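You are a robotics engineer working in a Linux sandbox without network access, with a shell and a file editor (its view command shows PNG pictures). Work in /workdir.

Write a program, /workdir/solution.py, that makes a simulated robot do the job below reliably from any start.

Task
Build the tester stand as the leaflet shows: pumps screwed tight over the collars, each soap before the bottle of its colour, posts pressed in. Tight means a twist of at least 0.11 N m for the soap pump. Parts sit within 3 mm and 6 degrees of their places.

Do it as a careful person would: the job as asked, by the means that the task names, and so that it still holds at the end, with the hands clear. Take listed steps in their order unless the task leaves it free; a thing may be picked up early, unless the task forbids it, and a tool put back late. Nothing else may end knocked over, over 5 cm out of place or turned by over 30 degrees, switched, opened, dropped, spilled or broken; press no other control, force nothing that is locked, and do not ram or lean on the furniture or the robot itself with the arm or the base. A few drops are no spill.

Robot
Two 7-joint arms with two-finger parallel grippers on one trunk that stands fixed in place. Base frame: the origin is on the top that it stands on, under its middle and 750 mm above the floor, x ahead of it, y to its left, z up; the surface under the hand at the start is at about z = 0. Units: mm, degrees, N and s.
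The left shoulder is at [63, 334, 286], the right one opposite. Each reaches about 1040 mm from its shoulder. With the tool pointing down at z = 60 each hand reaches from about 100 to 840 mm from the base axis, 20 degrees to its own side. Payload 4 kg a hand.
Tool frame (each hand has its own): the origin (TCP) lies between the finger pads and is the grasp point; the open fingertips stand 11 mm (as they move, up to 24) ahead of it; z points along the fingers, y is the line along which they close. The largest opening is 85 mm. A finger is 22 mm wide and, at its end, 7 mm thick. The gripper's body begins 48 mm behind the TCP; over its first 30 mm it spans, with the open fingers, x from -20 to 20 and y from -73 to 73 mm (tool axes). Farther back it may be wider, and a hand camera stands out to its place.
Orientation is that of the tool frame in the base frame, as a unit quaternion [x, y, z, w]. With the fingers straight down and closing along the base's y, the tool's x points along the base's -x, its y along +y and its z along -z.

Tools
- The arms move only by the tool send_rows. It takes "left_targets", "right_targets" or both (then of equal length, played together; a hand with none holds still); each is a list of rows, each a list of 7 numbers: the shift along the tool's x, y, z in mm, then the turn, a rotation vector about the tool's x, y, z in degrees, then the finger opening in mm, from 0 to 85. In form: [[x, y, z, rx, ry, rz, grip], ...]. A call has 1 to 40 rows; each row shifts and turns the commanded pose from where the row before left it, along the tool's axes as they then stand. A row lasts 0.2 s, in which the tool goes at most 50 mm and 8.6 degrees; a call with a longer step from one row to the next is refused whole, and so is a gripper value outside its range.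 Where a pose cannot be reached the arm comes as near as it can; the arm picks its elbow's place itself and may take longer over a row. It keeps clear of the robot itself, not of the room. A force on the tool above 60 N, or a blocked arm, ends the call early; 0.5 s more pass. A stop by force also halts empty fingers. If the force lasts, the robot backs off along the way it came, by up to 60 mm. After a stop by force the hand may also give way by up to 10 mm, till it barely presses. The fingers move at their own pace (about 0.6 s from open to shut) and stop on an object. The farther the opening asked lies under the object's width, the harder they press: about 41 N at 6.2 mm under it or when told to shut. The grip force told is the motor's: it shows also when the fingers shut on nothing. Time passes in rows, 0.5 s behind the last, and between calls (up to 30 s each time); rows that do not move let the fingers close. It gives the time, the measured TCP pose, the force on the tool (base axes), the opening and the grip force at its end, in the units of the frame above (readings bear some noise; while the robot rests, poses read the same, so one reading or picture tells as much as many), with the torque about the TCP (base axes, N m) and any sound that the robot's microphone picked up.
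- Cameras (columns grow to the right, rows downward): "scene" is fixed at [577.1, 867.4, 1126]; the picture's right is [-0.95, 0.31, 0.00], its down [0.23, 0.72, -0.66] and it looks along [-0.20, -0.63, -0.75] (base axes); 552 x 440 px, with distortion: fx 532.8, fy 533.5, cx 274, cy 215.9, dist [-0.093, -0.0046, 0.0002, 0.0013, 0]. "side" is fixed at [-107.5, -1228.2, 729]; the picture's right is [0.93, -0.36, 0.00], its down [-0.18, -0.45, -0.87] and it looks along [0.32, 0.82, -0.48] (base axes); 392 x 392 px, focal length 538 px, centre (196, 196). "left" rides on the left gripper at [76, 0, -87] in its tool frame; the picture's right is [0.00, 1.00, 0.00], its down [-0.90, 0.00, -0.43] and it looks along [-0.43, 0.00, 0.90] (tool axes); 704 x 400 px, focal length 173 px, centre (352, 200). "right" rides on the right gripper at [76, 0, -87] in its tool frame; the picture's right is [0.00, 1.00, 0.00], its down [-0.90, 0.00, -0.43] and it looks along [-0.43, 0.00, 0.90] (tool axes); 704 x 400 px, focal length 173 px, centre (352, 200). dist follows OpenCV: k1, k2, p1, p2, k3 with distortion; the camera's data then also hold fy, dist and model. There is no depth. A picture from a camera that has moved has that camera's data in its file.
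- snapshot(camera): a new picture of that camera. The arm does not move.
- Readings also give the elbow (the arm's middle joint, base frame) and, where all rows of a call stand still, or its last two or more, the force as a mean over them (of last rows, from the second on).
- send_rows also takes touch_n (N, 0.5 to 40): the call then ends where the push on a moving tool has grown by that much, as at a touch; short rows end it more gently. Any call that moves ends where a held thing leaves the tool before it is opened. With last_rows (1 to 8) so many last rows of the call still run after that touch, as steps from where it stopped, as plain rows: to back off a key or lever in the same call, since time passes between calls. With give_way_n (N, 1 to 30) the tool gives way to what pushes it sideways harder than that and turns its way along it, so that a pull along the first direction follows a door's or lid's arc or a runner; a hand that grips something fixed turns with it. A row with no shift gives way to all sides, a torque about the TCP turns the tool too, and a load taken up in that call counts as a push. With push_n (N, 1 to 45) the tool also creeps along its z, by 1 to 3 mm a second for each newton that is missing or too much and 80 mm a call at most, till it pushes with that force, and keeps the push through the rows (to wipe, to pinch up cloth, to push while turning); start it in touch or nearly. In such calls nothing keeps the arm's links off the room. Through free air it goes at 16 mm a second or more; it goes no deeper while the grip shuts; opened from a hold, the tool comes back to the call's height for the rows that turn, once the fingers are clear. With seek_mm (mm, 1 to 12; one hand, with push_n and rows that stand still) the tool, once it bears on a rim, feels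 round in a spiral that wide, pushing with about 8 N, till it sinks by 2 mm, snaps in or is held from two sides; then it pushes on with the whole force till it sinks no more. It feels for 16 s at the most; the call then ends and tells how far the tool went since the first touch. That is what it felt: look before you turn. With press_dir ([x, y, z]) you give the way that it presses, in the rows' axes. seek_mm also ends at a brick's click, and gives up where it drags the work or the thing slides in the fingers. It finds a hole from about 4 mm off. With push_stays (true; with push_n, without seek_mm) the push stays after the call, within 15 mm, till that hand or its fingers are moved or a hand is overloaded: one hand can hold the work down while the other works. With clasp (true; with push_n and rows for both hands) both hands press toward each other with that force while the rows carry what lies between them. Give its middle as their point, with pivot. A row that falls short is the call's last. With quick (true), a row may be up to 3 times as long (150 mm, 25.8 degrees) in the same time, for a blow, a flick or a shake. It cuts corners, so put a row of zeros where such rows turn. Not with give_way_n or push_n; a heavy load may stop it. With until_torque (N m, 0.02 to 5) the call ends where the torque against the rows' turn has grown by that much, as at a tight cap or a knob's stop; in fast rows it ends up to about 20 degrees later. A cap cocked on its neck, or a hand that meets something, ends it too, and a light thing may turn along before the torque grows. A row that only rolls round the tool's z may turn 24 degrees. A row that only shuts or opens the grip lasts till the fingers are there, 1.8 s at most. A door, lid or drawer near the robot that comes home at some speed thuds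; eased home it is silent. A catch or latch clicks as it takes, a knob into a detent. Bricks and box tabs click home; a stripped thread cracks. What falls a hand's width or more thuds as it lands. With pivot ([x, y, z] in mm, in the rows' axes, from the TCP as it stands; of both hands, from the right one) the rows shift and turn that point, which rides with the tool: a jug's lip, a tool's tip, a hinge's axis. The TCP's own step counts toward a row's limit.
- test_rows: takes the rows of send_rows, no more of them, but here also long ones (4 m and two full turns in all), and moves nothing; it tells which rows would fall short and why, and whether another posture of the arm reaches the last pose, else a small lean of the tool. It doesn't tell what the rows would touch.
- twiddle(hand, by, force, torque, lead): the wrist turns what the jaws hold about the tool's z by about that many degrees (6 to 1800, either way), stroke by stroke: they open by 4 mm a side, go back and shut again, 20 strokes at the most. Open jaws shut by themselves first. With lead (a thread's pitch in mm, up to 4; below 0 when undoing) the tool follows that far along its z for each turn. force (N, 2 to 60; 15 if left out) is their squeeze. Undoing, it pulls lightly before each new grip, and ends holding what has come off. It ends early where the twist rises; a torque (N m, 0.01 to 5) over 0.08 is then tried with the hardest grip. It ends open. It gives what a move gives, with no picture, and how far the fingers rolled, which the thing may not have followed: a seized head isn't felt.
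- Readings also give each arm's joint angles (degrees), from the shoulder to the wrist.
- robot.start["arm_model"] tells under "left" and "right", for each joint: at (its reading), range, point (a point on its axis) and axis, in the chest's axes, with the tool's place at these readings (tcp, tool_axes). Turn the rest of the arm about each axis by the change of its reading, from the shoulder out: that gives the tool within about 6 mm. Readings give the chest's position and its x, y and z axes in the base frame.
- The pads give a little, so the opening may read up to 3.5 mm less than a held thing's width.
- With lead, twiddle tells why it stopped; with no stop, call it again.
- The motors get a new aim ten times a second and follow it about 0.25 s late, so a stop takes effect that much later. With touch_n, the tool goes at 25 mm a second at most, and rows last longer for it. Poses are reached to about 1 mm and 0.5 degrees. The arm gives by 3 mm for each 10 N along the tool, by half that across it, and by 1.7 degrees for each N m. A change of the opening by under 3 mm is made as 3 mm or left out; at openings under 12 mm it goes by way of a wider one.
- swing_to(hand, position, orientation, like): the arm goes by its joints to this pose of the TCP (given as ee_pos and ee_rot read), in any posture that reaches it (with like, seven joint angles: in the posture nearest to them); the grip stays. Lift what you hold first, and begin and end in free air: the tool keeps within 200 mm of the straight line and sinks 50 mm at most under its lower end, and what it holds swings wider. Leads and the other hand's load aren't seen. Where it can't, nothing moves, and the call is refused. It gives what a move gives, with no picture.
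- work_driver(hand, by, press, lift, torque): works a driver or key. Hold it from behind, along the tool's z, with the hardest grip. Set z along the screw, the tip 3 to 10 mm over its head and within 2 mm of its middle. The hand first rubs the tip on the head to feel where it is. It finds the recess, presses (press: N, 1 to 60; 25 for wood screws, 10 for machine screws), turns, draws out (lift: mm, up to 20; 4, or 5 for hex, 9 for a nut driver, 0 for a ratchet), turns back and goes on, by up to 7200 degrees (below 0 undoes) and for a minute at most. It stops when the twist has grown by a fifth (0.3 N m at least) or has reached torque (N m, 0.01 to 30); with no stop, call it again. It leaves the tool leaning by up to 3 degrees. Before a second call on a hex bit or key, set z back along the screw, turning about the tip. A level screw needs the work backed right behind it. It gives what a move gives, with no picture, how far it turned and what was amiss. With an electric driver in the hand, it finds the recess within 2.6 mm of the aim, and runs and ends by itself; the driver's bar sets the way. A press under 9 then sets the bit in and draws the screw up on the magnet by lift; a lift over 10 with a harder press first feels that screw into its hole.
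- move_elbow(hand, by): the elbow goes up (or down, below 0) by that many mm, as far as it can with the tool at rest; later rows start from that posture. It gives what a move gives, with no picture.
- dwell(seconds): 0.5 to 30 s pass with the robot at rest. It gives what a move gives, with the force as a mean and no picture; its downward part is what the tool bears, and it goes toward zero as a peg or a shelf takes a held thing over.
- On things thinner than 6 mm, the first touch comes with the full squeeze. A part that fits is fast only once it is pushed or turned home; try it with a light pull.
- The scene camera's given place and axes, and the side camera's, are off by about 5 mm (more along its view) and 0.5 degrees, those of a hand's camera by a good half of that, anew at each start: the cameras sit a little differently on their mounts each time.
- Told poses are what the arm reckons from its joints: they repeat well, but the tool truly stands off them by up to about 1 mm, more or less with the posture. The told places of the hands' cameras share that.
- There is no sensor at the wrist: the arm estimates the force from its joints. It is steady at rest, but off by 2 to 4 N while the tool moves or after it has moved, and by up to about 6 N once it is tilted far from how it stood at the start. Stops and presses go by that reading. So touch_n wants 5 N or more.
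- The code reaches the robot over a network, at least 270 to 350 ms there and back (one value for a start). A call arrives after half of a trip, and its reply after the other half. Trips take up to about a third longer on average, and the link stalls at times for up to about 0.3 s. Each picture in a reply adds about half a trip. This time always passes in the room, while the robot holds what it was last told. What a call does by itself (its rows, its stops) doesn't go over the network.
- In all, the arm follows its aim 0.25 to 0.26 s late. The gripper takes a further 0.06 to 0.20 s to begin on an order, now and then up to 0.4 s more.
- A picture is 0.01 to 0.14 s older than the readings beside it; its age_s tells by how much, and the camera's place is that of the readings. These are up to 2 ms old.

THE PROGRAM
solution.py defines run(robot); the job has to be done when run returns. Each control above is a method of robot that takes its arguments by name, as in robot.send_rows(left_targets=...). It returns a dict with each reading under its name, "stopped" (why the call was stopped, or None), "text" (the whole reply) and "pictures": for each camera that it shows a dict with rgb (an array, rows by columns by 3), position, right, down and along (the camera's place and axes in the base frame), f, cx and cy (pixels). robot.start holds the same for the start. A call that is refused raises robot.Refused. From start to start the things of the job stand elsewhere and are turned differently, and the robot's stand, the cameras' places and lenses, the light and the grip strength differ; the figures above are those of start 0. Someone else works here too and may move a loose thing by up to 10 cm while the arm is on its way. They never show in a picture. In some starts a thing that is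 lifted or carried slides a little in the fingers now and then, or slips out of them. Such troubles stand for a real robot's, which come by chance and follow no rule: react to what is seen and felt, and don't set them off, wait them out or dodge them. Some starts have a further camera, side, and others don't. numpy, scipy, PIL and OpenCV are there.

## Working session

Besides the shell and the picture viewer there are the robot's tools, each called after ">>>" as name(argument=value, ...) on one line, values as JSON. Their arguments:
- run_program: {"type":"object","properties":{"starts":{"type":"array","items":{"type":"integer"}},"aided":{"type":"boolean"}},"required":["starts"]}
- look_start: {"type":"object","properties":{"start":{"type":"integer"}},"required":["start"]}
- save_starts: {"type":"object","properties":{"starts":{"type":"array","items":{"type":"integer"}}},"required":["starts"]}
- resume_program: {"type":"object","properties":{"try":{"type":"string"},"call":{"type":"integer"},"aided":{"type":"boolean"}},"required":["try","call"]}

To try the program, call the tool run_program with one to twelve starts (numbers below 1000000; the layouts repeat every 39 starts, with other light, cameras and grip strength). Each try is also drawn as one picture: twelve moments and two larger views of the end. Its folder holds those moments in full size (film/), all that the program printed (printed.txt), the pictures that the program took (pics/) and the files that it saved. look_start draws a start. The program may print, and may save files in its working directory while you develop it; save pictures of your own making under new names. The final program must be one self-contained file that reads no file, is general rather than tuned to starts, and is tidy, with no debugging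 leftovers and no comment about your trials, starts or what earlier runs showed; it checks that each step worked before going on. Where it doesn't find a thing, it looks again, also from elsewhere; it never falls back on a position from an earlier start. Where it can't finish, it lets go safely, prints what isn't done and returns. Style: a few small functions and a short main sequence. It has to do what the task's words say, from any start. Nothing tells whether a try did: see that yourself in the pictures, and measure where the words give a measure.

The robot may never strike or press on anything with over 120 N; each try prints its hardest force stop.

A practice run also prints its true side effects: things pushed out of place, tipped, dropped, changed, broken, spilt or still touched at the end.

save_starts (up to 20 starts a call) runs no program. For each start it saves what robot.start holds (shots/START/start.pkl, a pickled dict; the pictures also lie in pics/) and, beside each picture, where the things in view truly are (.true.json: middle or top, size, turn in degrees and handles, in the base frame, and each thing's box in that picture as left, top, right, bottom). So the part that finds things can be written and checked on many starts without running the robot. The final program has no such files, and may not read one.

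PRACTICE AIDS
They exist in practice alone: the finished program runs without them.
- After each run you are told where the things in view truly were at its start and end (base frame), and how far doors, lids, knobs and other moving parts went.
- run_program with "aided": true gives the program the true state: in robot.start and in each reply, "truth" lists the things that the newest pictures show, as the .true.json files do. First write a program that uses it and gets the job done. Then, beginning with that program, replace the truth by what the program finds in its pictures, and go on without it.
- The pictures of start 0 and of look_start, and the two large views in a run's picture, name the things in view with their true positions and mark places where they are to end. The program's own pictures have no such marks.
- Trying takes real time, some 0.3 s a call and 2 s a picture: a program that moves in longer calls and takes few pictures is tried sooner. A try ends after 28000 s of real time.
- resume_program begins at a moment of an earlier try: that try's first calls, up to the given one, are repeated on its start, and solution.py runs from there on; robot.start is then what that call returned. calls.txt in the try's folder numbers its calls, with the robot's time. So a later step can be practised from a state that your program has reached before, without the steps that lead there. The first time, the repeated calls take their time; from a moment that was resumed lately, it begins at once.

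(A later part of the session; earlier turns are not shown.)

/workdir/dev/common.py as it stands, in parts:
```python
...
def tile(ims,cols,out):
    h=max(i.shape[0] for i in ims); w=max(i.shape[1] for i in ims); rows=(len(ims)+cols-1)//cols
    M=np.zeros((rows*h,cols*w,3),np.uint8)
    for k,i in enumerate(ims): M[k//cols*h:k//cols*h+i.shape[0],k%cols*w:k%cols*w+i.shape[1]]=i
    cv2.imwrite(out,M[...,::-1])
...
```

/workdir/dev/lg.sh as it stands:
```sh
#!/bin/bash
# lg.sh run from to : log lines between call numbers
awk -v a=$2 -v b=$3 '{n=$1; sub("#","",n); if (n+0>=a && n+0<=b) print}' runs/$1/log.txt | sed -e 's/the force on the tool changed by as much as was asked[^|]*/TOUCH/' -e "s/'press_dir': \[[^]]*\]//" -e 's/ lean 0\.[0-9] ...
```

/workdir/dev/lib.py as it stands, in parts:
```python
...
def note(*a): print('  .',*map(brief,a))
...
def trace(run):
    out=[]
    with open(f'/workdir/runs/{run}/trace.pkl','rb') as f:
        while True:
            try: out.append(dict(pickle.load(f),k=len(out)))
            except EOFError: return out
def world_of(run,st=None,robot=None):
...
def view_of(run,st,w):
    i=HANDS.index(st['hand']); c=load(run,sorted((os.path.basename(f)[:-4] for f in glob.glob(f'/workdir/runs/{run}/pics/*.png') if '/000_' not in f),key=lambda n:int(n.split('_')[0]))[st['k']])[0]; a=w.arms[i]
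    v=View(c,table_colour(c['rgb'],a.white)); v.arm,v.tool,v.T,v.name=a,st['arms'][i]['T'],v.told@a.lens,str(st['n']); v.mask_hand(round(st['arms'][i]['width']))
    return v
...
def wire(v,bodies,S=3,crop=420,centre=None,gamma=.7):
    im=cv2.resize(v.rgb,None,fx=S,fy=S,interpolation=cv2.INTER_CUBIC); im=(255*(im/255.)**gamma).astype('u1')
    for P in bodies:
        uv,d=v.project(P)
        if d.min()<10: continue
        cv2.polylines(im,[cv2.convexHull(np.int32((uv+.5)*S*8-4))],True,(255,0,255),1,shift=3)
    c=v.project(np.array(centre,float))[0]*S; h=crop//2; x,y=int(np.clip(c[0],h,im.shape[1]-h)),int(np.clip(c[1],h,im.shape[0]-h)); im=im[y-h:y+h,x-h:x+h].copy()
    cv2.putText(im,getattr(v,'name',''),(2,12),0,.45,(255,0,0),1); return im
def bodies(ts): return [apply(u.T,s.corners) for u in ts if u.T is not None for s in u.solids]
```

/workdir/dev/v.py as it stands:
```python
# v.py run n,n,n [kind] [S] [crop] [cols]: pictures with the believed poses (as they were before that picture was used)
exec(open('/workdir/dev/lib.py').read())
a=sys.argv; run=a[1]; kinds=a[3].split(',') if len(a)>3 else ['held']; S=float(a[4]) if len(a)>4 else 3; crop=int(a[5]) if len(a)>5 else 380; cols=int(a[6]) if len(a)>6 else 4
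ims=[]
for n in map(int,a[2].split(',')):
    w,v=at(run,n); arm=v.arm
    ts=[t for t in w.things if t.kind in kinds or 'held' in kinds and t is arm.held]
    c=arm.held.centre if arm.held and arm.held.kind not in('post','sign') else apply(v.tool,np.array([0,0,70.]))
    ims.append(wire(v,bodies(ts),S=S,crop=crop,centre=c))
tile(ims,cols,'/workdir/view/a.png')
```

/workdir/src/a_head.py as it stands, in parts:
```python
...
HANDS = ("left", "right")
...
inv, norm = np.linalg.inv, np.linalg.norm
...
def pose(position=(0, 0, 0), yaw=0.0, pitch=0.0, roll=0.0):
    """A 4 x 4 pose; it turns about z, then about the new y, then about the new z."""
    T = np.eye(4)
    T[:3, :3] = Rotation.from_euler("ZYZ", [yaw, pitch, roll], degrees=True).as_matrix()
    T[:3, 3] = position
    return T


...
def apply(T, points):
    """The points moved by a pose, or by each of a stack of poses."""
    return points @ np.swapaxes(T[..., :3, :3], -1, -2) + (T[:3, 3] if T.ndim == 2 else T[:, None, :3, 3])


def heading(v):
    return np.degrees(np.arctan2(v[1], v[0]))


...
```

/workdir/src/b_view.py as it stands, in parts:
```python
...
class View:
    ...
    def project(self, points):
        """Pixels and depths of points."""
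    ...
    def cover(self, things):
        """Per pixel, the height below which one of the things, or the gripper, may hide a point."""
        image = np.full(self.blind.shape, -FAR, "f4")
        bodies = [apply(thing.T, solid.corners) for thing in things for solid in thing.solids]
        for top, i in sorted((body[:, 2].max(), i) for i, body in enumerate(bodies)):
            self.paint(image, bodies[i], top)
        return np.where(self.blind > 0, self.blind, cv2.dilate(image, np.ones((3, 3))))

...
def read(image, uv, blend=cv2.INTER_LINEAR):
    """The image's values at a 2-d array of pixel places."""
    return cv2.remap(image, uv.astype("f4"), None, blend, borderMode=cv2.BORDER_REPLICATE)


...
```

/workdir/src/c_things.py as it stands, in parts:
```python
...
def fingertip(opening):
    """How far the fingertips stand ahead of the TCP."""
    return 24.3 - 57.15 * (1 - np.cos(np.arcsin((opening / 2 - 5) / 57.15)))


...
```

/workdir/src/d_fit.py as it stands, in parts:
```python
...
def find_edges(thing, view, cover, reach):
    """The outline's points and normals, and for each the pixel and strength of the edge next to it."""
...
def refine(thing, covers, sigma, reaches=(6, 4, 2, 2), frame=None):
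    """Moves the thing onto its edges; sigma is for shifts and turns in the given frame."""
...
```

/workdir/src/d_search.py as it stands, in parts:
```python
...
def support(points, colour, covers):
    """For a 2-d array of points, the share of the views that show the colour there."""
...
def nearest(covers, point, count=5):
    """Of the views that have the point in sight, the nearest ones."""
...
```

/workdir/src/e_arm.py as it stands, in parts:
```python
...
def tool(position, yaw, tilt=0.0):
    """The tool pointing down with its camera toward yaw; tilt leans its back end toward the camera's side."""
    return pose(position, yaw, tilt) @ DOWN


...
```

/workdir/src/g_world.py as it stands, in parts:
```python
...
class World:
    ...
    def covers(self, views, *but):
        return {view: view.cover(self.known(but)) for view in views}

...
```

View /workdir/view/b.png

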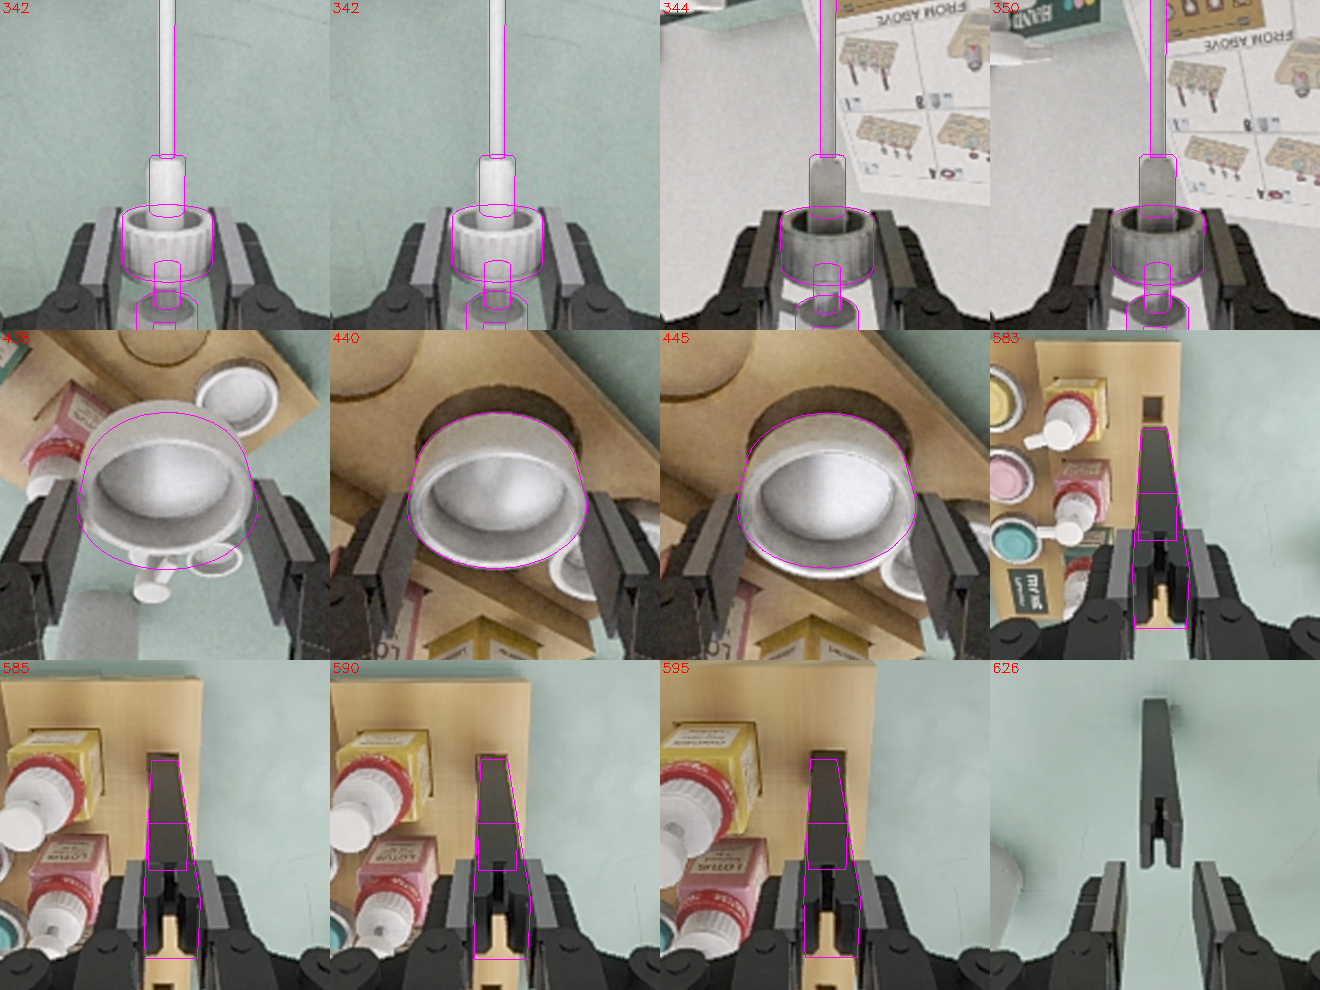

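```bash
cd /workdir
cat > dev/u3.py <<'E'
exec(open('/workdir/dev/lib.py').read())
run=sys.argv[1]; first=None; prev=None
for st in trace(run):
    i=HANDS.index(st['hand']); d=st['arms'][i]
    if d['held'] is None: prev=None; continue
    if st['n']>600: break
    w=world_of(run,st); v=view_of(run,st,w); a=w.arms[i]; t=a.held
    if prev!=d['held']: hold=d['hold']; print()
    prev=d['held']; cov={v:v.cover([])}; out=''
    pads=pose(apply(a.T,np.array([0,0,fingertip(d['width'])-6])),heading(a.T[:,1])-90)
    for sig in ([.01,.01,.01,.01,.01,.01],[.3,.2,5,.2,.4,.2],[1,.3,5,.3,1.5,.3]):
        t.T=a.T@hold; m=refine(t,cov,sig,(8,5,3,2,2),pads); c=inv(pads)@t.T@inv(hold)@inv(a.T)@pads
        out+=f" | {m:.2f}"+(f" {c[:3,3]} {Rotation.from_matrix(c[:3,:3]).as_rotvec(degrees=True)[1]:.1f}" if sig[2]>1 else '')
    print(st['n'],t.kind,out,end=' ;; ' if 0 else '\n')
E
python3 dev/u3.py 023_start0 | grep -v "^$" | awk '$1<125 || ($1>130 && $1<345) || ($1>360 && $1<442) || ($1>470 && $1<586)' | cut -c1-110
```

```text
39 bottle  | 0.77 | 0.77 [ 0.  -0.  -0.1] 0.2 | 0.78 [ 0.6 -0.1 -0.4] 0.9
41 bottle  | 0.72 | 0.73 [-0.1 -0.1 -0.2] 0.3 | 0.76 [ 0.3 -0.1 -0.3] 0.9
56 bottle  | 0.52 | 0.59 [-0.  -0.1 -0.2] -0.0 | 0.58 [-0.1 -0.2 -0.1] -0.1
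58 bottle  | 0.56 | 0.65 [ 0.  -0.2 -0.3] 0.1 | 0.66 [ 0.1 -0.2 -0.4] 0.2
76 bottle  | 0.32 | 0.57 [-0.  -0.3 -0.5] -0.1 | 0.56 [-0.1 -0.4 -0.2] -0.6
78 bottle  | 0.50 | 0.53 [ 0.  -0.1  0.1] -0.1 | 0.53 [ 0.  -0.2  0.3] -0.4
93 collar  | 0.69 | 0.68 [ 0.  -0.   0.2] -0.0 | 0.68 [ 0.  -0.1  0.1] -0.0
95 collar  | 0.74 | 0.77 [-0.  -0.1  0.2] -0.1 | 0.75 [ 0.2 -0.2  0. ] -0.6
110 collar  | 0.61 | 0.65 [ 0.  -0.1  0.2] -0.0 | 0.68 [ 0.2 -0.3  0.1] -0.1
112 collar  | 0.67 | 0.68 [-0.  -0.1  0.7] -0.1 | 0.69 [ 0.1 -0.2  0.6] -0.6
117 collar  | 0.46 | 0.54 [-0.  -0.1  0.5] -0.0 | 0.65 [-0.4 -0.3  0.4] -1.7
122 collar  | 0.65 | 0.54 [-0.  -0.1  0.5] -0.1 | 0.71 [-0.5 -0.2  0.4] -1.7
132 collar  | 0.26 | 0.59 [-0.1 -0.   1.4] -0.1 | 0.61 [-0.4 -0.1  1.5] -0.8
148 collar  | 0.59 | 0.66 [-0.   0.   0.8] -0.0 | 0.67 [-0.3  0.1  0.9] -0.2
150 collar  | 0.34 | 0.68 [-0.1  0.   1.1] -0.1 | 0.72 [-0.5  0.   1.3] -0.5
166 collar  | 0.84 | 0.92 [ 0.1 -0.1 -0.4] 0.1 | 0.93 [ 0.4 -0.1 -0.6] 0.2
168 collar  | 0.93 | 0.93 [0.  0.  0.1] -0.0 | 0.93 [ 0.2  0.  -0. ] -0.1
182 pump  | 0.67 | 0.73 [-0.   0.1  0.8] -0.0 | 0.74 [0.1 0.1 0.7] -0.3
184 pump  | 0.12 | 0.18 [-0.   0.2  0.6] -0.0 | 0.21 [-0.2  0.4  0.4] -0.3
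186 pump  | 0.21 | 0.22 [-0.   0.1  0.8] -0.0 | 0.25 [-0.2  0.2  0.4] -0.5
258 pump  | 0.32 | 0.50 [ 0.  -0.2 -0.7] 0.0 | 0.52 [ 0.3 -0.2 -0.8] 0.4
260 pump  | 0.19 | 0.68 [-0.  -0.5 -0.3] -0.0 | 0.68 [-0.4 -0.6  0.1] -0.1
274 pump  | 0.66 | 0.75 [-0.1 -0.2 -1.8] -0.1 | 0.82 [ 0.3 -0.3 -0.3] -2.1
276 pump  | 0.26 | 0.34 [ 0.  -0.2 -0.5] -0.0 | 0.33 [ 0.1 -0.3 -0.8] -0.2
278 pump  | 0.19 | 0.34 [ 0.  -0.2  0.5] -0.0 | 0.34 [-0.  -0.3  0.5] 0.1
325 pump  | 0.54 | 0.58 [0.  0.  1.2] 0.0 | 0.73 [0.1 0.1 0.8] 0.0
327 pump  | 0.79 | 0.92 [0. 0. 3.] 0.0 | 0.96 [ 0.4 -0.   1.9] 0.1
342 pump  | 0.47 | 0.71 [ 0.  -0.3  1.9] -0.0 | 0.74 [-0.5 -0.4  2.7] -0.1
344 pump  | 0.09 | 0.12 [ 0.  -0.1 -1.1] -0.0 | 0.13 [ 0.1 -0.2 -1. ] -0.2
362 pump  | 0.18 | 0.59 [-0.  -0.4  2.3] -0.0 | 0.64 [-0.5 -0.6  3.4] -0.6
377 pump  | 0.16 | 0.64 [-0.3 -0.7 -2. ] -0.1 | 0.78 [-0.3 -0.9 -1.4] -1.3
379 pump  | 0.10 | 0.27 [ 0.  -0.4 -0.6] -0.0 | 0.37 [-0.4 -0.6 -1.2] 1.0
381 pump  | 0.24 | 0.30 [-0.  -0.2 -1.3] 0.0 | 0.36 [-0.3 -0.2 -1.6] 0.8
421 dish  | 0.44 | 0.44 [-0.  -0.   0.3] -0.0 | 0.84 [-1.5 -0.   0.9] -0.8
423 dish  | 0.41 | 0.41 [-0.  -0.   0.3] -0.0 | 0.76 [-1.7  0.   1. ] -1.1
438 dish  | 0.10 | 0.27 [-0.1  0.  -5.9] -0.0 | 0.41 [-1.2 -0.1 -5. ] -0.6
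440 dish  | 0.03 | 0.36 [-0.  -0.  -5.3] 0.0 | 0.58 [-1.3  0.  -4.7] -0.4
476 dish  | 0.41 | 0.51 [-0.1 -0.1 -0.5] -0.1 | 0.91 [-1.7  0.2  0.8] -0.3
478 dish  | 0.54 | 0.57 [-0.1 -0.   0.1] -0.1 | 0.80 [-1.1  0.1  0.7] -0.9
495 dish  | 0.85 | 0.79 [-0.2  0.   0.4] -0.1 | 1.00 [-1.3 -0.2  1.1] -0.5
497 dish  | 0.52 | 0.45 [-0.   0.   0.9] 0.0 | 0.82 [-1.6 -0.1  1.7] -0.7
512 soap  | 0.91 | 0.93 [ 0.1 -0.1 -0.6] -0.1 | 0.94 [ 0.3 -0.2 -1.1] -0.1
514 soap  | 0.78 | 0.81 [-0.  -0.   0.3] 0.0 | 0.84 [-0.  -0.1  0.4] -0.0
531 soap  | 0.54 | 0.92 [0.  0.  1.2] -0.0 | 0.92 [0.1 0.1 1.1] -0.1
533 soap  | 0.62 | 0.96 [-0.1 -0.1  1.4] -0.0 | 0.96 [-0.4 -0.2  1.7] -0.2
548 soap  | 0.96 | 0.98 [ 0.  -0.   0.6] 0.0 | 0.98 [ 0.1 -0.1  0.5] -0.1
550 soap  | 0.88 | 0.91 [-0.1 -0.1  0.6] -0.0 | 0.91 [-0.3 -0.1  0.7] -0.4
565 holder  | 0.14 | 0.48 [ 0.  -0.1 -1.3] -0.0 | 0.75 [ 1.6 -0.  -2.8] 2.3
567 holder  | 0.15 | 0.49 [ 0.  -0.1 -1.4] -0.0 | 0.83 [ 1.6 -0.  -2.9] 2.6
583 post  | 0.78 | 0.86 [-0.   0.  -2.1] 0.1 | 0.85 [-0.1  0.1 -2. ] 0.5
585 post  | 0.65 | 0.69 [ 0.  -0.1 -1.4] -0.0 | 0.71 [ 0.  -0.2 -1.6] 0.4
```

```bash
cd /workdir; cat > dev/u4.py <<'E'
exec(open('/workdir/dev/lib.py').read())
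run='023_start0'; TR=trace(run); w0=world_of(run)
def V(n):
    st=next(s for s in TR if s['n']>=n); w=world_of(run,st); return view_of(run,st,w),w
sv=[view_of(run,s,w0) for s in TR[:10]]
ims=[]
for k,ns in ((None,(174,176)),(None,(248,250)),(None,(316,318))):
    vs=[V(n) for n in ns]; w=vs[0][1]
    t=min([t for t in w.things if t.kind=='pump' and t.T is not None and not t.placed],key=lambda t:norm(t.T[:2,3]-vs[1][0].tool[:2,3]))
    T0=t.T; note('survey',T0)
    hv=[v for v,_ in vs]
    for name,views in (('h1',hv[:1]),('h2',hv[1:]),('all',hv+sv)):
        cov=w.covers(views,t); t.T=T0
        if name=='all': cov={**nearest(w0.covers(sv,*[u for u in w0.things if u.kind=='pump']),t.centre,5),**w.covers(hv,t)}
        m=refine(t,cov,[4,4,4,5,5,6],(6,4,2,2,2)); note(name,t.T,m,'lowest',min(apply(t.T,s.corners)[:,2].min() for s in t.solids))
    v=hv[1]; P,N,F,W=find_edges(t,v,cov[v],3); r=((F-v.project(apply(t.T,P))[0])*N).sum(1)
    for lo,hi in ((-75,-70),(-68,-20),(-17,-1),(-.9,.9),(1,16),(16,18),(31,41)):
        s=(P[:,2]>=lo)&(P[:,2]<hi)&(W>.3); print('   ',lo,hi,s.sum(),np.round(np.mean(r[s]),2) if s.any() else '',end='')
    print()
    ims.append(wire(v,bodies([t]),centre=t.centre,S=4,crop=440))
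tile(ims,3,'view/a.png')
E
python3 dev/u4.py
```

```text
  . survey [507.1 319.7 16.7 yaw -131.5 lean 77.9]
  . h1 [506.7 319.8 16.3 yaw -132.4 lean 76.1] 0.96 lowest -3.16
  . h2 [507.3 319.8 16.4 yaw -132.0 lean 75.4] 0.86 lowest -3.84
  . all [507.1 319.9 16.7 yaw -131.8 lean 77.7] 0.85 lowest -0.77
    -75 -70 4 -0.96    -68 -20 45 -0.33    -17 -1 14 0.04    -0.9 0.9 8 -1.38    1 16 14 0.37    16 18 9 -0.55    31 41 19 -0.11
  . survey [218.3 255.9 14.9 yaw -127.0 lean 90.6]
  . h1 [219.1 256.4 14.2 yaw -127.2 lean 88.4] 0.88 lowest -0.14
  . h2 [219.1 256.4 14.2 yaw -127.2 lean 88.4] 0.88 lowest -0.14
  . all [218.8 256.1 14.8 yaw -127.1 lean 90.7] 0.85 lowest 0.20
    -75 -70 3 0.05    -68 -20 41 -0.23    -17 -1 11 -0.07    -0.9 0.9 5 -0.24    1 16 11 0.3    16 18 9 -0.55    31 41 15 -0.32
  . survey [512.4 207.6 14.4 yaw -126.8 lean 90.1]
  . h1 [512.1 206.9 13.2 yaw -126.6 lean 89.8] 0.80 lowest -1.20
  . h2 [512.1 206.9 13.2 yaw -126.6 lean 89.8] 0.80 lowest -1.20
  . all [512.5 207.6 14.3 yaw -126.8 lean 90.2] 0.85 lowest -0.13
    -75 -70 3 -0.69    -68 -20 34 -0.35    -17 -1 8 -0.31    -0.9 0.9 4 -0.67    1 16 9 0.32    16 18 6 -0.12    31 41 9 0.62
```

View /workdir/view/a.png

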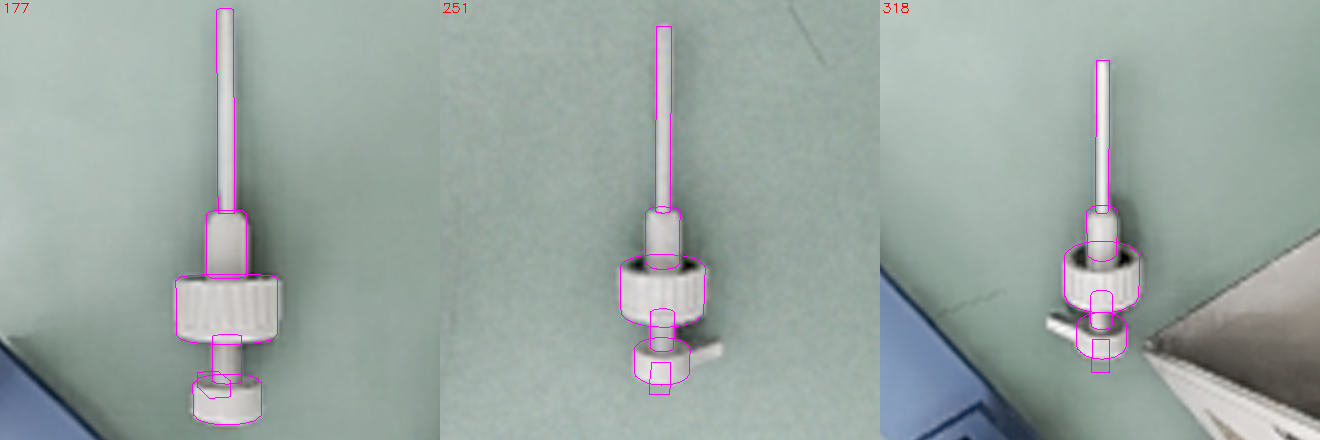

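```bash
cd /workdir; python3 - <<'E'
import collections,re
L=[l.split() for l in open('runs/023_start0/calls.txt')]; t=[0]+[float(l[1]) for l in L]
kind={}
for l in open('runs/023_start0/log.txt'):
    m=re.match(r'  (\d+) [lr] (\w+) *(\{.{9})?',l)
    if m: kind[int(m[1])]=m[2]+(m[3] or '')
tot=collections.Counter(); n=collections.Counter()
for i in range(1,len(t)):
    k=kind.get(i); d=t[i]-t[i-1]
    if k=='send_': k+='long' if d>4 else 'short'
    tot[k]+=d; n[k]+=1
print({k:(n[k],round(v)) for k,v in tot.items()})
E
cat > dev/u5.py <<'E'
exec(open('/workdir/dev/lib.py').read())
run='023_start0'; out=[]
def seen_contrast(thing,covers):
    P=apply(thing.T,np.vstack([thing.inner,thing.outer]))[None]; (v,c),=covers.items()
    s=support(P,thing.colour,covers)[0]; uv,d=v.project(P); vis=((d>20)&(read(c,uv,cv2.INTER_NEAREST)<P[...,2]+1))[0]; n=len(thing.inner)
    return vis[:n].mean(), s[:n].sum()/max(vis[:n].sum(),1)-.8*s[n:].sum()/max(vis[n:].sum(),1)
for st in trace(run)[12:190:3]:
    w=world_of(run,st); v=view_of(run,st,w); b=w.base
    if norm(v.tool[:2,3]-b.T[:2,3])>200: continue
    cov=w.covers([v],b); T=b.T; r=[]
    for d in (0,25):
        b.T=T@pose([d,d*.7,0],d/5); m=refine(b,cov,[4,4,0,0,0,2],(8,5,3,2,2)); r.append((round(m,2),*np.round(seen_contrast(b,cov),2).tolist(),round(float(norm(b.T[:2,3]-T[:2,3])),1)))
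    print(st['n'],r)
E
python3 dev/u5.py | tr -d '(),' 
```

```text
{'send_short': (297, 665), 'swing': (2, 17), 'send_long': (101, 660), 'look': (211, 81), "move_{'by': 52.": (1, 3), "send_{'touch_n'": (140, 477), "send_{'push_n':": (35, 67), "move_{'by': 44.": (1, 2), "move_{'by': 55.": (1, 3), "move_{'by': 24.": (2, 4), "twidd{'by': 180": (11, 113), "move_{'by': 22.": (1, 2), "move_{'by': 29.": (1, 2), "move_{'by': 20.": (1, 2), "move_{'by': 50.": (2, 6), "move_{'by': 25.": (1, 3), "move_{'by': 47.": (1, 4), "move_{'by': 37.": (1, 3)}
39 [0.87 0.7 0.46 1.0 0.12 0.81 0.27 34.5]
58 [0.9 0.6 0.64 1.2 0.13 0.45 0.4 28.7]
83 [0.97 0.68 0.66 0.1 0.13 0.56 0.12 30.2]
93 [0.94 0.61 0.5 1.2 0.18 0.55 0.39 30.4]
112 [0.96 0.65 0.49 1.0 0.1 0.64 0.45 31.5]
127 [0.97 0.59 0.53 0.9 0.11 0.6 0.4 32.9]
150 [0.93 0.62 0.48 1.5 0.14 0.64 0.36 31.7]
173 [0.92 0.47 0.51 0.6 0.12 0.51 0.28 29.4]
192 [0.87 0.73 0.85 1.2 0.14 0.62 0.18 31.3]
214 [0.98 0.95 0.6 0.2 0.16 0.81 0.31 30.7]
229 [0.98 0.87 0.62 0.5 0.17 0.67 0.2 31.4]
247 [0.97 0.92 0.61 0.3 0.17 0.73 0.24 31.3]
276 [0.94 0.27 0.62 1.9 0.24 0.18 0.46 29.8]
292 [0.99 0.75 0.71 0.4 0.18 0.76 0.26 32.8]
310 [0.99 0.72 0.73 0.2 0.15 0.73 0.29 30.0]
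350 [0.82 0.13 0.41 3.2 0.0 0.09 0.04 30.5]
381 [0.98 0.4 0.74 1.1 0.11 0.32 0.31 31.0]
395 [0.99 0.84 0.8 0.6 0.19 0.85 0.21 26.4]
409 [0.98 0.9 0.64 1.7 0.16 0.88 0.23 28.6]
421 [0.74 0.32 0.63 1.8 0.16 0.32 0.29 27.8]
430 [0.62 0.45 0.74 1.5 0.16 0.46 0.22 29.9]
440 [0.72 0.46 0.5 2.1 0.15 0.34 0.24 29.5]
455 [0.63 0.42 0.51 2.1 0.14 0.36 0.28 28.5]
478 [0.97 0.42 0.63 1.7 0.16 0.15 0.38 30.0]
502 [0.92 0.54 0.53 1.5 0.23 0.43 0.18 33.3]
512 [0.99 0.4 0.74 1.7 0.1 0.42 0.32 28.1]
533 [0.85 0.47 0.57 1.8 0.18 0.47 0.21 29.4]
555 [0.87 0.57 0.66 1.7 0.16 0.52 0.13 28.7]
565 [0.89 0.58 0.73 1.5 0.19 0.49 0.09 30.3]
585 [0.8 0.41 0.86 2.1 0.16 0.28 0.43 30.1]
600 [0.3 0.42 0.45 6.2 0.2 0.24 0.56 29.9]
626 [0.02 0.34 0.01 1.8 0.08 0.31 0.11 27.2]
639 [0.17 0.22 0.0 2.0 0.16 0.19 0.0 32.0]
651 [0.07 0.44 0.07 3.0 0.09 0.29 0.14 30.2]
661 [0.01 0.28 0.03 0.0 0.01 0.08 0.0 30.5]
672 [0.0 0.23 0.0 0.0 0.1 0.17 0.0 31.0]
685 [0.0 0.17 0.0 0.0 0.48 0.2 0.0 29.8]
698 [0.11 0.41 0.17 0.2 0.04 0.16 0.0 29.5]
709 [0.16 0.44 0.11 5.8 0.15 0.4 0.2 35.0]
719 [0.17 0.5 0.07 2.6 0.18 0.45 0.21 30.2]
734 [0.14 0.42 0.15 1.6 0.18 0.44 0.19 28.2]
```

```bash
cd /workdir; python3 dev/v.py 023_start0 421,476,495,512,565,567,572,428 held,holder 2.6 330 4
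```

```text
(no output)
```

View /workdir/view/a.png

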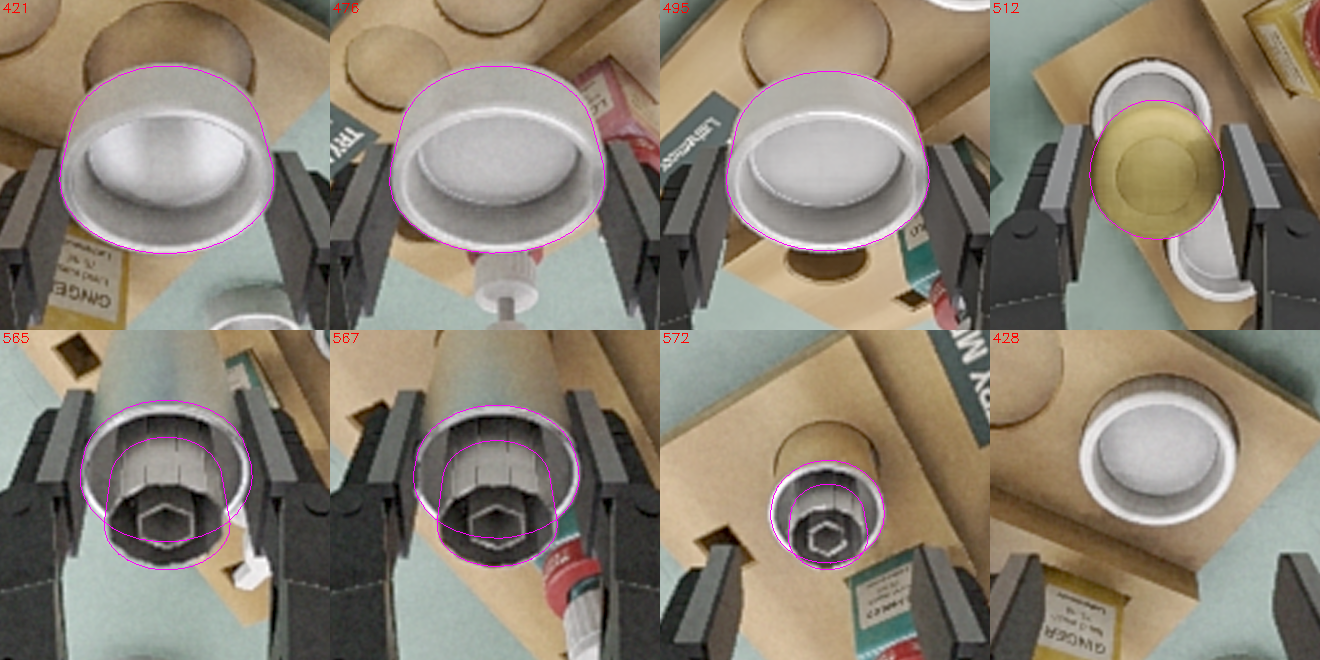

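```bash
cd /workdir && wc -l src/*.py dev/*.py && cat build.sh && cat src/a_head.py src/b_view.py
```

```text
    66 src/a_head.py
   143 src/b_view.py
   142 src/c_things.py
   106 src/d_fit.py
    83 src/d_search.py
   137 src/e_arm.py
   179 src/f_plan.py
   184 src/g_world.py
   386 src/h_job.py
    32 dev/base.py
    21 dev/common.py
    43 dev/dbg.py
    33 dev/dims.py
    12 dev/dims2.py
     7 dev/dims3.py
    33 dev/dims4.py
    57 dev/fake.py
    18 dev/lay.py
     9 dev/leaf.py
    38 dev/lib.py
    19 dev/mont.py
    29 dev/ortho0.py
    11 dev/sh.py
    51 dev/survey0.py
     6 dev/t1.py
    13 dev/t10.py
    12 dev/t11.py
    24 dev/t12.py
    16 dev/t13.py
    16 dev/t14.py
     9 dev/t15.py
    14 dev/t16.py
     9 dev/t17.py
    17 dev/t2.py
    29 dev/t3.py
    13 dev/t4.py
    15 dev/t5.py
    24 dev/t6.py
    31 dev/t7.py
    20 dev/t8.py
    18 dev/t9.py
    19 dev/tab.py
    35 dev/tab2.py
     4 dev/u1.py
    15 dev/u2.py
    14 dev/u3.py
    21 dev/u4.py
    13 dev/u5.py
    10 dev/v.py
    19 dev/x1.py
     8 dev/x2.py
    19 dev/xh.py
  2302 total
#!/bin/bash
# usage: build.sh [extra files...]  -> solution.py
cd /workdir; cat src/*.py "$@" > solution.py; python3 -m py_compile solution.py && wc -l solution.py
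"""Builds the tester stand of the leaflet with two arms. Units: mm, degrees, N."""
from collections import namedtuple
from functools import cache

import cv2
import numpy as np
from scipy.ndimage import gaussian_filter1d
from scipy.spatial import ConvexHull
from scipy.spatial.transform import Rotation

HANDS = ("left", "right")
UP = np.array([0.0, 0.0, 1.0])
FAR = 1e4
inv, norm = np.linalg.inv, np.linalg.norm


class Trouble(Exception):
    """A step did not work."""


# ---------------------------------------------------------------- poses

def pose(position=(0, 0, 0), yaw=0.0, pitch=0.0, roll=0.0):
    """A 4 x 4 pose; it turns about z, then about the new y, then about the new z."""
    T = np.eye(4)
    T[:3, :3] = Rotation.from_euler("ZYZ", [yaw, pitch, roll], degrees=True).as_matrix()
    T[:3, 3] = position
    return T


def shifted(T, shift):
    T = T.copy()
    T[..., :3, 3] += shift
    return T


def twist(x):
    """The pose for a shift x[:3] and a rotation vector x[3:]."""
    x = np.array(x, float)
    T = np.tile(np.eye(4), x.shape[:-1] + (1, 1))
    T[..., :3, :3] = Rotation.from_rotvec(x[..., 3:], degrees=True).as_matrix()
    T[..., :3, 3] = x[..., :3]
    return T


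def apply(T, points):
    """The points moved by a pose, or by each of a stack of poses."""
    return points @ np.swapaxes(T[..., :3, :3], -1, -2) + (T[:3, 3] if T.ndim == 2 else T[:, None, :3, 3])


def heading(v):
    return np.degrees(np.arctan2(v[1], v[0]))


def wrap(angle, period=360.0):
    return (angle + period / 2) % period - period / 2


def spin_of(T):
    """How far a pose is turned about z, apart from its lean."""
    return heading([T[0, 0] + T[1, 1], T[1, 0] - T[0, 1]])


def lean_of(T):
    """How far the z axis of a pose, or of each of a stack, is off the upright."""
    return np.degrees(np.arccos(np.clip(T[..., 2, 2], -1, 1)))


# ---------------------------------------------------------------- pictures

def log_colour(rgb, blur):
    """Per pixel log(G / R), log(G / B) and log(G)."""
    L = np.log(cv2.GaussianBlur(rgb.astype("f4"), (0, 0), blur) + 4)
    return np.dstack([L[..., 1] - L[..., 0], L[..., 1] - L[..., 2], L[..., 1]])


def settle(colours, centre, radius):
    """The mode of the colours next to a guess of its hue."""
    for _ in range(5):
        near = colours[norm(colours[:, :2] - centre[:2], axis=1) < radius]
        if len(near) < 60:
            break
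        centre = np.median(near, axis=0)
    return centre


def table_colour(rgb, known=None):
    """The green of the table, which serves as the white card of each picture."""
    colours = log_colour(rgb, 1.2)[::3, ::3].reshape(-1, 3)
    colours = colours[colours[:, 2] > 3.9]
    if known is None:
        grey = settle(colours, np.array([-0.02, 0.04, 5.0]), 0.07)
        known = grey + [0.16, 0.045, 0.0]
    return settle(colours, known, 0.05)


HUES = {  # hue, its tolerance, least saturation
    "wood": (113, 16, 0.22), "yellow": (101, 11, 0.3), "red": (178, 14, 0.3), "pink": (-161, 17, 0.13),
    "teal": (-1, 16, 0.3), "blue": (-48, 20, 0.25), "purple": (-105, 20, 0.2), "green": (76, 14, 0.25),
    "orange": (120, 14, 0.4),
}


def ramp(x, low, high):
    return np.clip((x - low) / (high - low), 0, 1)


class View:
    """A picture with its camera; colours are told relative to the table's."""

    def __init__(self, data, table):
        self.rgb, self.table = data["rgb"], table
        self.scale = np.array([data["f"], data.get("fy", data["f"])])
        self.centre = np.array([data["cx"], data["cy"]]) - 0.5
        self.dist = data.get("dist")
        self.told = np.eye(4)
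        self.told[:3] = np.array([data[k] for k in ("right", "down", "along", "position")]).T
        self.T = self.told
        self.colour = log_colour(self.rgb, 0.7) - table.astype("f4")
        self.shade = self.rgb.astype("f4") / np.float32(np.exp(table[2]))
        self.rim = np.pad(np.zeros(np.array(self.rgb.shape[:2]) - 8, "f4"), 4, constant_values=FAR)
        self.blind = self.rim
        self.maps = {}

    def project(self, points):
        """Pixels and depths of points."""
        p = (points - self.T[:3, 3]) @ self.T[:3, :3]
        xy = p[..., :2] / np.maximum(p[..., 2:], 1.0)
        if self.dist is not None:
            r = np.minimum((xy ** 2).sum(-1, keepdims=True), 1.0)
            xy = xy * (1 + self.dist[0] * r + self.dist[1] * r * r)
        return xy * self.scale + self.centre, p[..., 2]

    def paint(self, image, corners, value):
        """Fills what a convex body covers in the picture."""
        depth = (corners - self.T[:3, 3]) @ self.T[:3, 2] - 10
        front, back = corners[depth > 0, None], corners[depth <= 0]
        if len(front):
            share = depth[depth > 0, None] / (depth[depth > 0, None] - depth[depth <= 0])
            cut = (front + share[..., None] * (back - front)).reshape(-1, 3)
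            uv = self.project(np.vstack([front[:, 0], cut]))[0]
            cv2.fillConvexPoly(image, cv2.convexHull(np.int32(uv * 8)), float(value), shift=3)

    def mask_hand(self, opening):
        image = self.rim.copy()
        for solid in gripper(opening)[:10]:
            self.paint(image, apply(self.tool, solid.corners), FAR)
        self.blind = cv2.dilate(image, np.ones((5, 5)))

    def cover(self, things):
        """Per pixel, the height below which one of the things, or the gripper, may hide a point."""
        image = np.full(self.blind.shape, -FAR, "f4")
        bodies = [apply(thing.T, solid.corners) for thing in things for solid in thing.solids]
        for top, i in sorted((body[:, 2].max(), i) for i, body in enumerate(bodies)):
            self.paint(image, bodies[i], top)
        return np.where(self.blind > 0, self.blind, cv2.dilate(image, np.ones((3, 3))))

    def likeness(self, colour):
        """Per pixel, from 0 to 1, how well it has this colour."""
        if colour not in self.maps:
            a, b, light = self.colour[..., 0] + 0.14, self.colour[..., 1] + 0.05, self.colour[..., 2]
            saturation = np.hypot(a, b)
            if colour in HUES:
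                hue, tolerance, least = HUES[colour]
                off = np.abs(wrap(np.degrees(np.arctan2(b, a)) - hue))
                like = ramp(off, 1.3 * tolerance, 0.7 * tolerance) * ramp(saturation, 0.7 * least, 1.1 * least)
                like *= ramp(light, -2.0, -1.6)
            elif colour == "white":
                like = ramp(a, 0.1, 0.05) * ramp(saturation, 0.16, 0.11) * ramp(light, -0.9, -0.5)
            elif colour == "steel":
                like = ramp(a, 0.1, 0.05) * ramp(saturation, 0.2, 0.13)
            elif colour == "paper":
                like = ramp(a, 0.1, 0.05)
            elif colour == "dark":
                like = ramp(light, -0.15, -0.35)
            elif colour == "black":
                like = ramp(light, -0.6, -1.0) * ramp(saturation, 0.32, 0.22)
            else:
                like = ramp(light, -0.3, -0.6) * ramp(b, -0.15, -0.08) * ramp(saturation, 0.5, 0.4)
            self.maps[colour] = like.astype("f4")
        return self.maps[colour]

    def table_mask(self):
        c = cv2.GaussianBlur(self.colour, (0, 0), 1.0)
        mask = (np.hypot(c[..., 0], c[..., 1]) < 0.065) & (c[..., 2] > -1.0)
        return mask.astype("u1")


def read(image, uv, blend=cv2.INTER_LINEAR):
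    """The image's values at a 2-d array of pixel places."""
    return cv2.remap(image, uv.astype("f4"), None, blend, borderMode=cv2.BORDER_REPLICATE)


def find_table(views):
    """The table's frame: the origin in its right corner at the wall, x into the wall."""
    grid = np.dstack([*np.mgrid[-600:1200:5.0, -1200:1200:5.0], np.zeros((360, 480))])
    seen = np.zeros(grid.shape[:2], "u1")
    for view in views:
        mask = cv2.morphologyEx(view.table_mask(), cv2.MORPH_OPEN, np.ones((5, 5)))
        seen |= read(mask * (view.blind == 0), view.project(grid)[0])
    _, labels, stats, _ = cv2.connectedComponentsWithStats(cv2.dilate(seen, np.ones((5, 5))))
    points = grid[(seen > 0) & (stats[labels, 4] > 1500)]

    def limits(yaw):
        return np.percentile(apply(pose(yaw=-yaw), points[::3]), [0.1, 99.9], axis=0)

    yaw = min(np.arange(-80, 80, 0.5), key=lambda a: np.ptp(limits(a)[:, 0]))
    low, high = limits(yaw)
    return pose(yaw=yaw) @ pose([high[0], low[1], 0])
```

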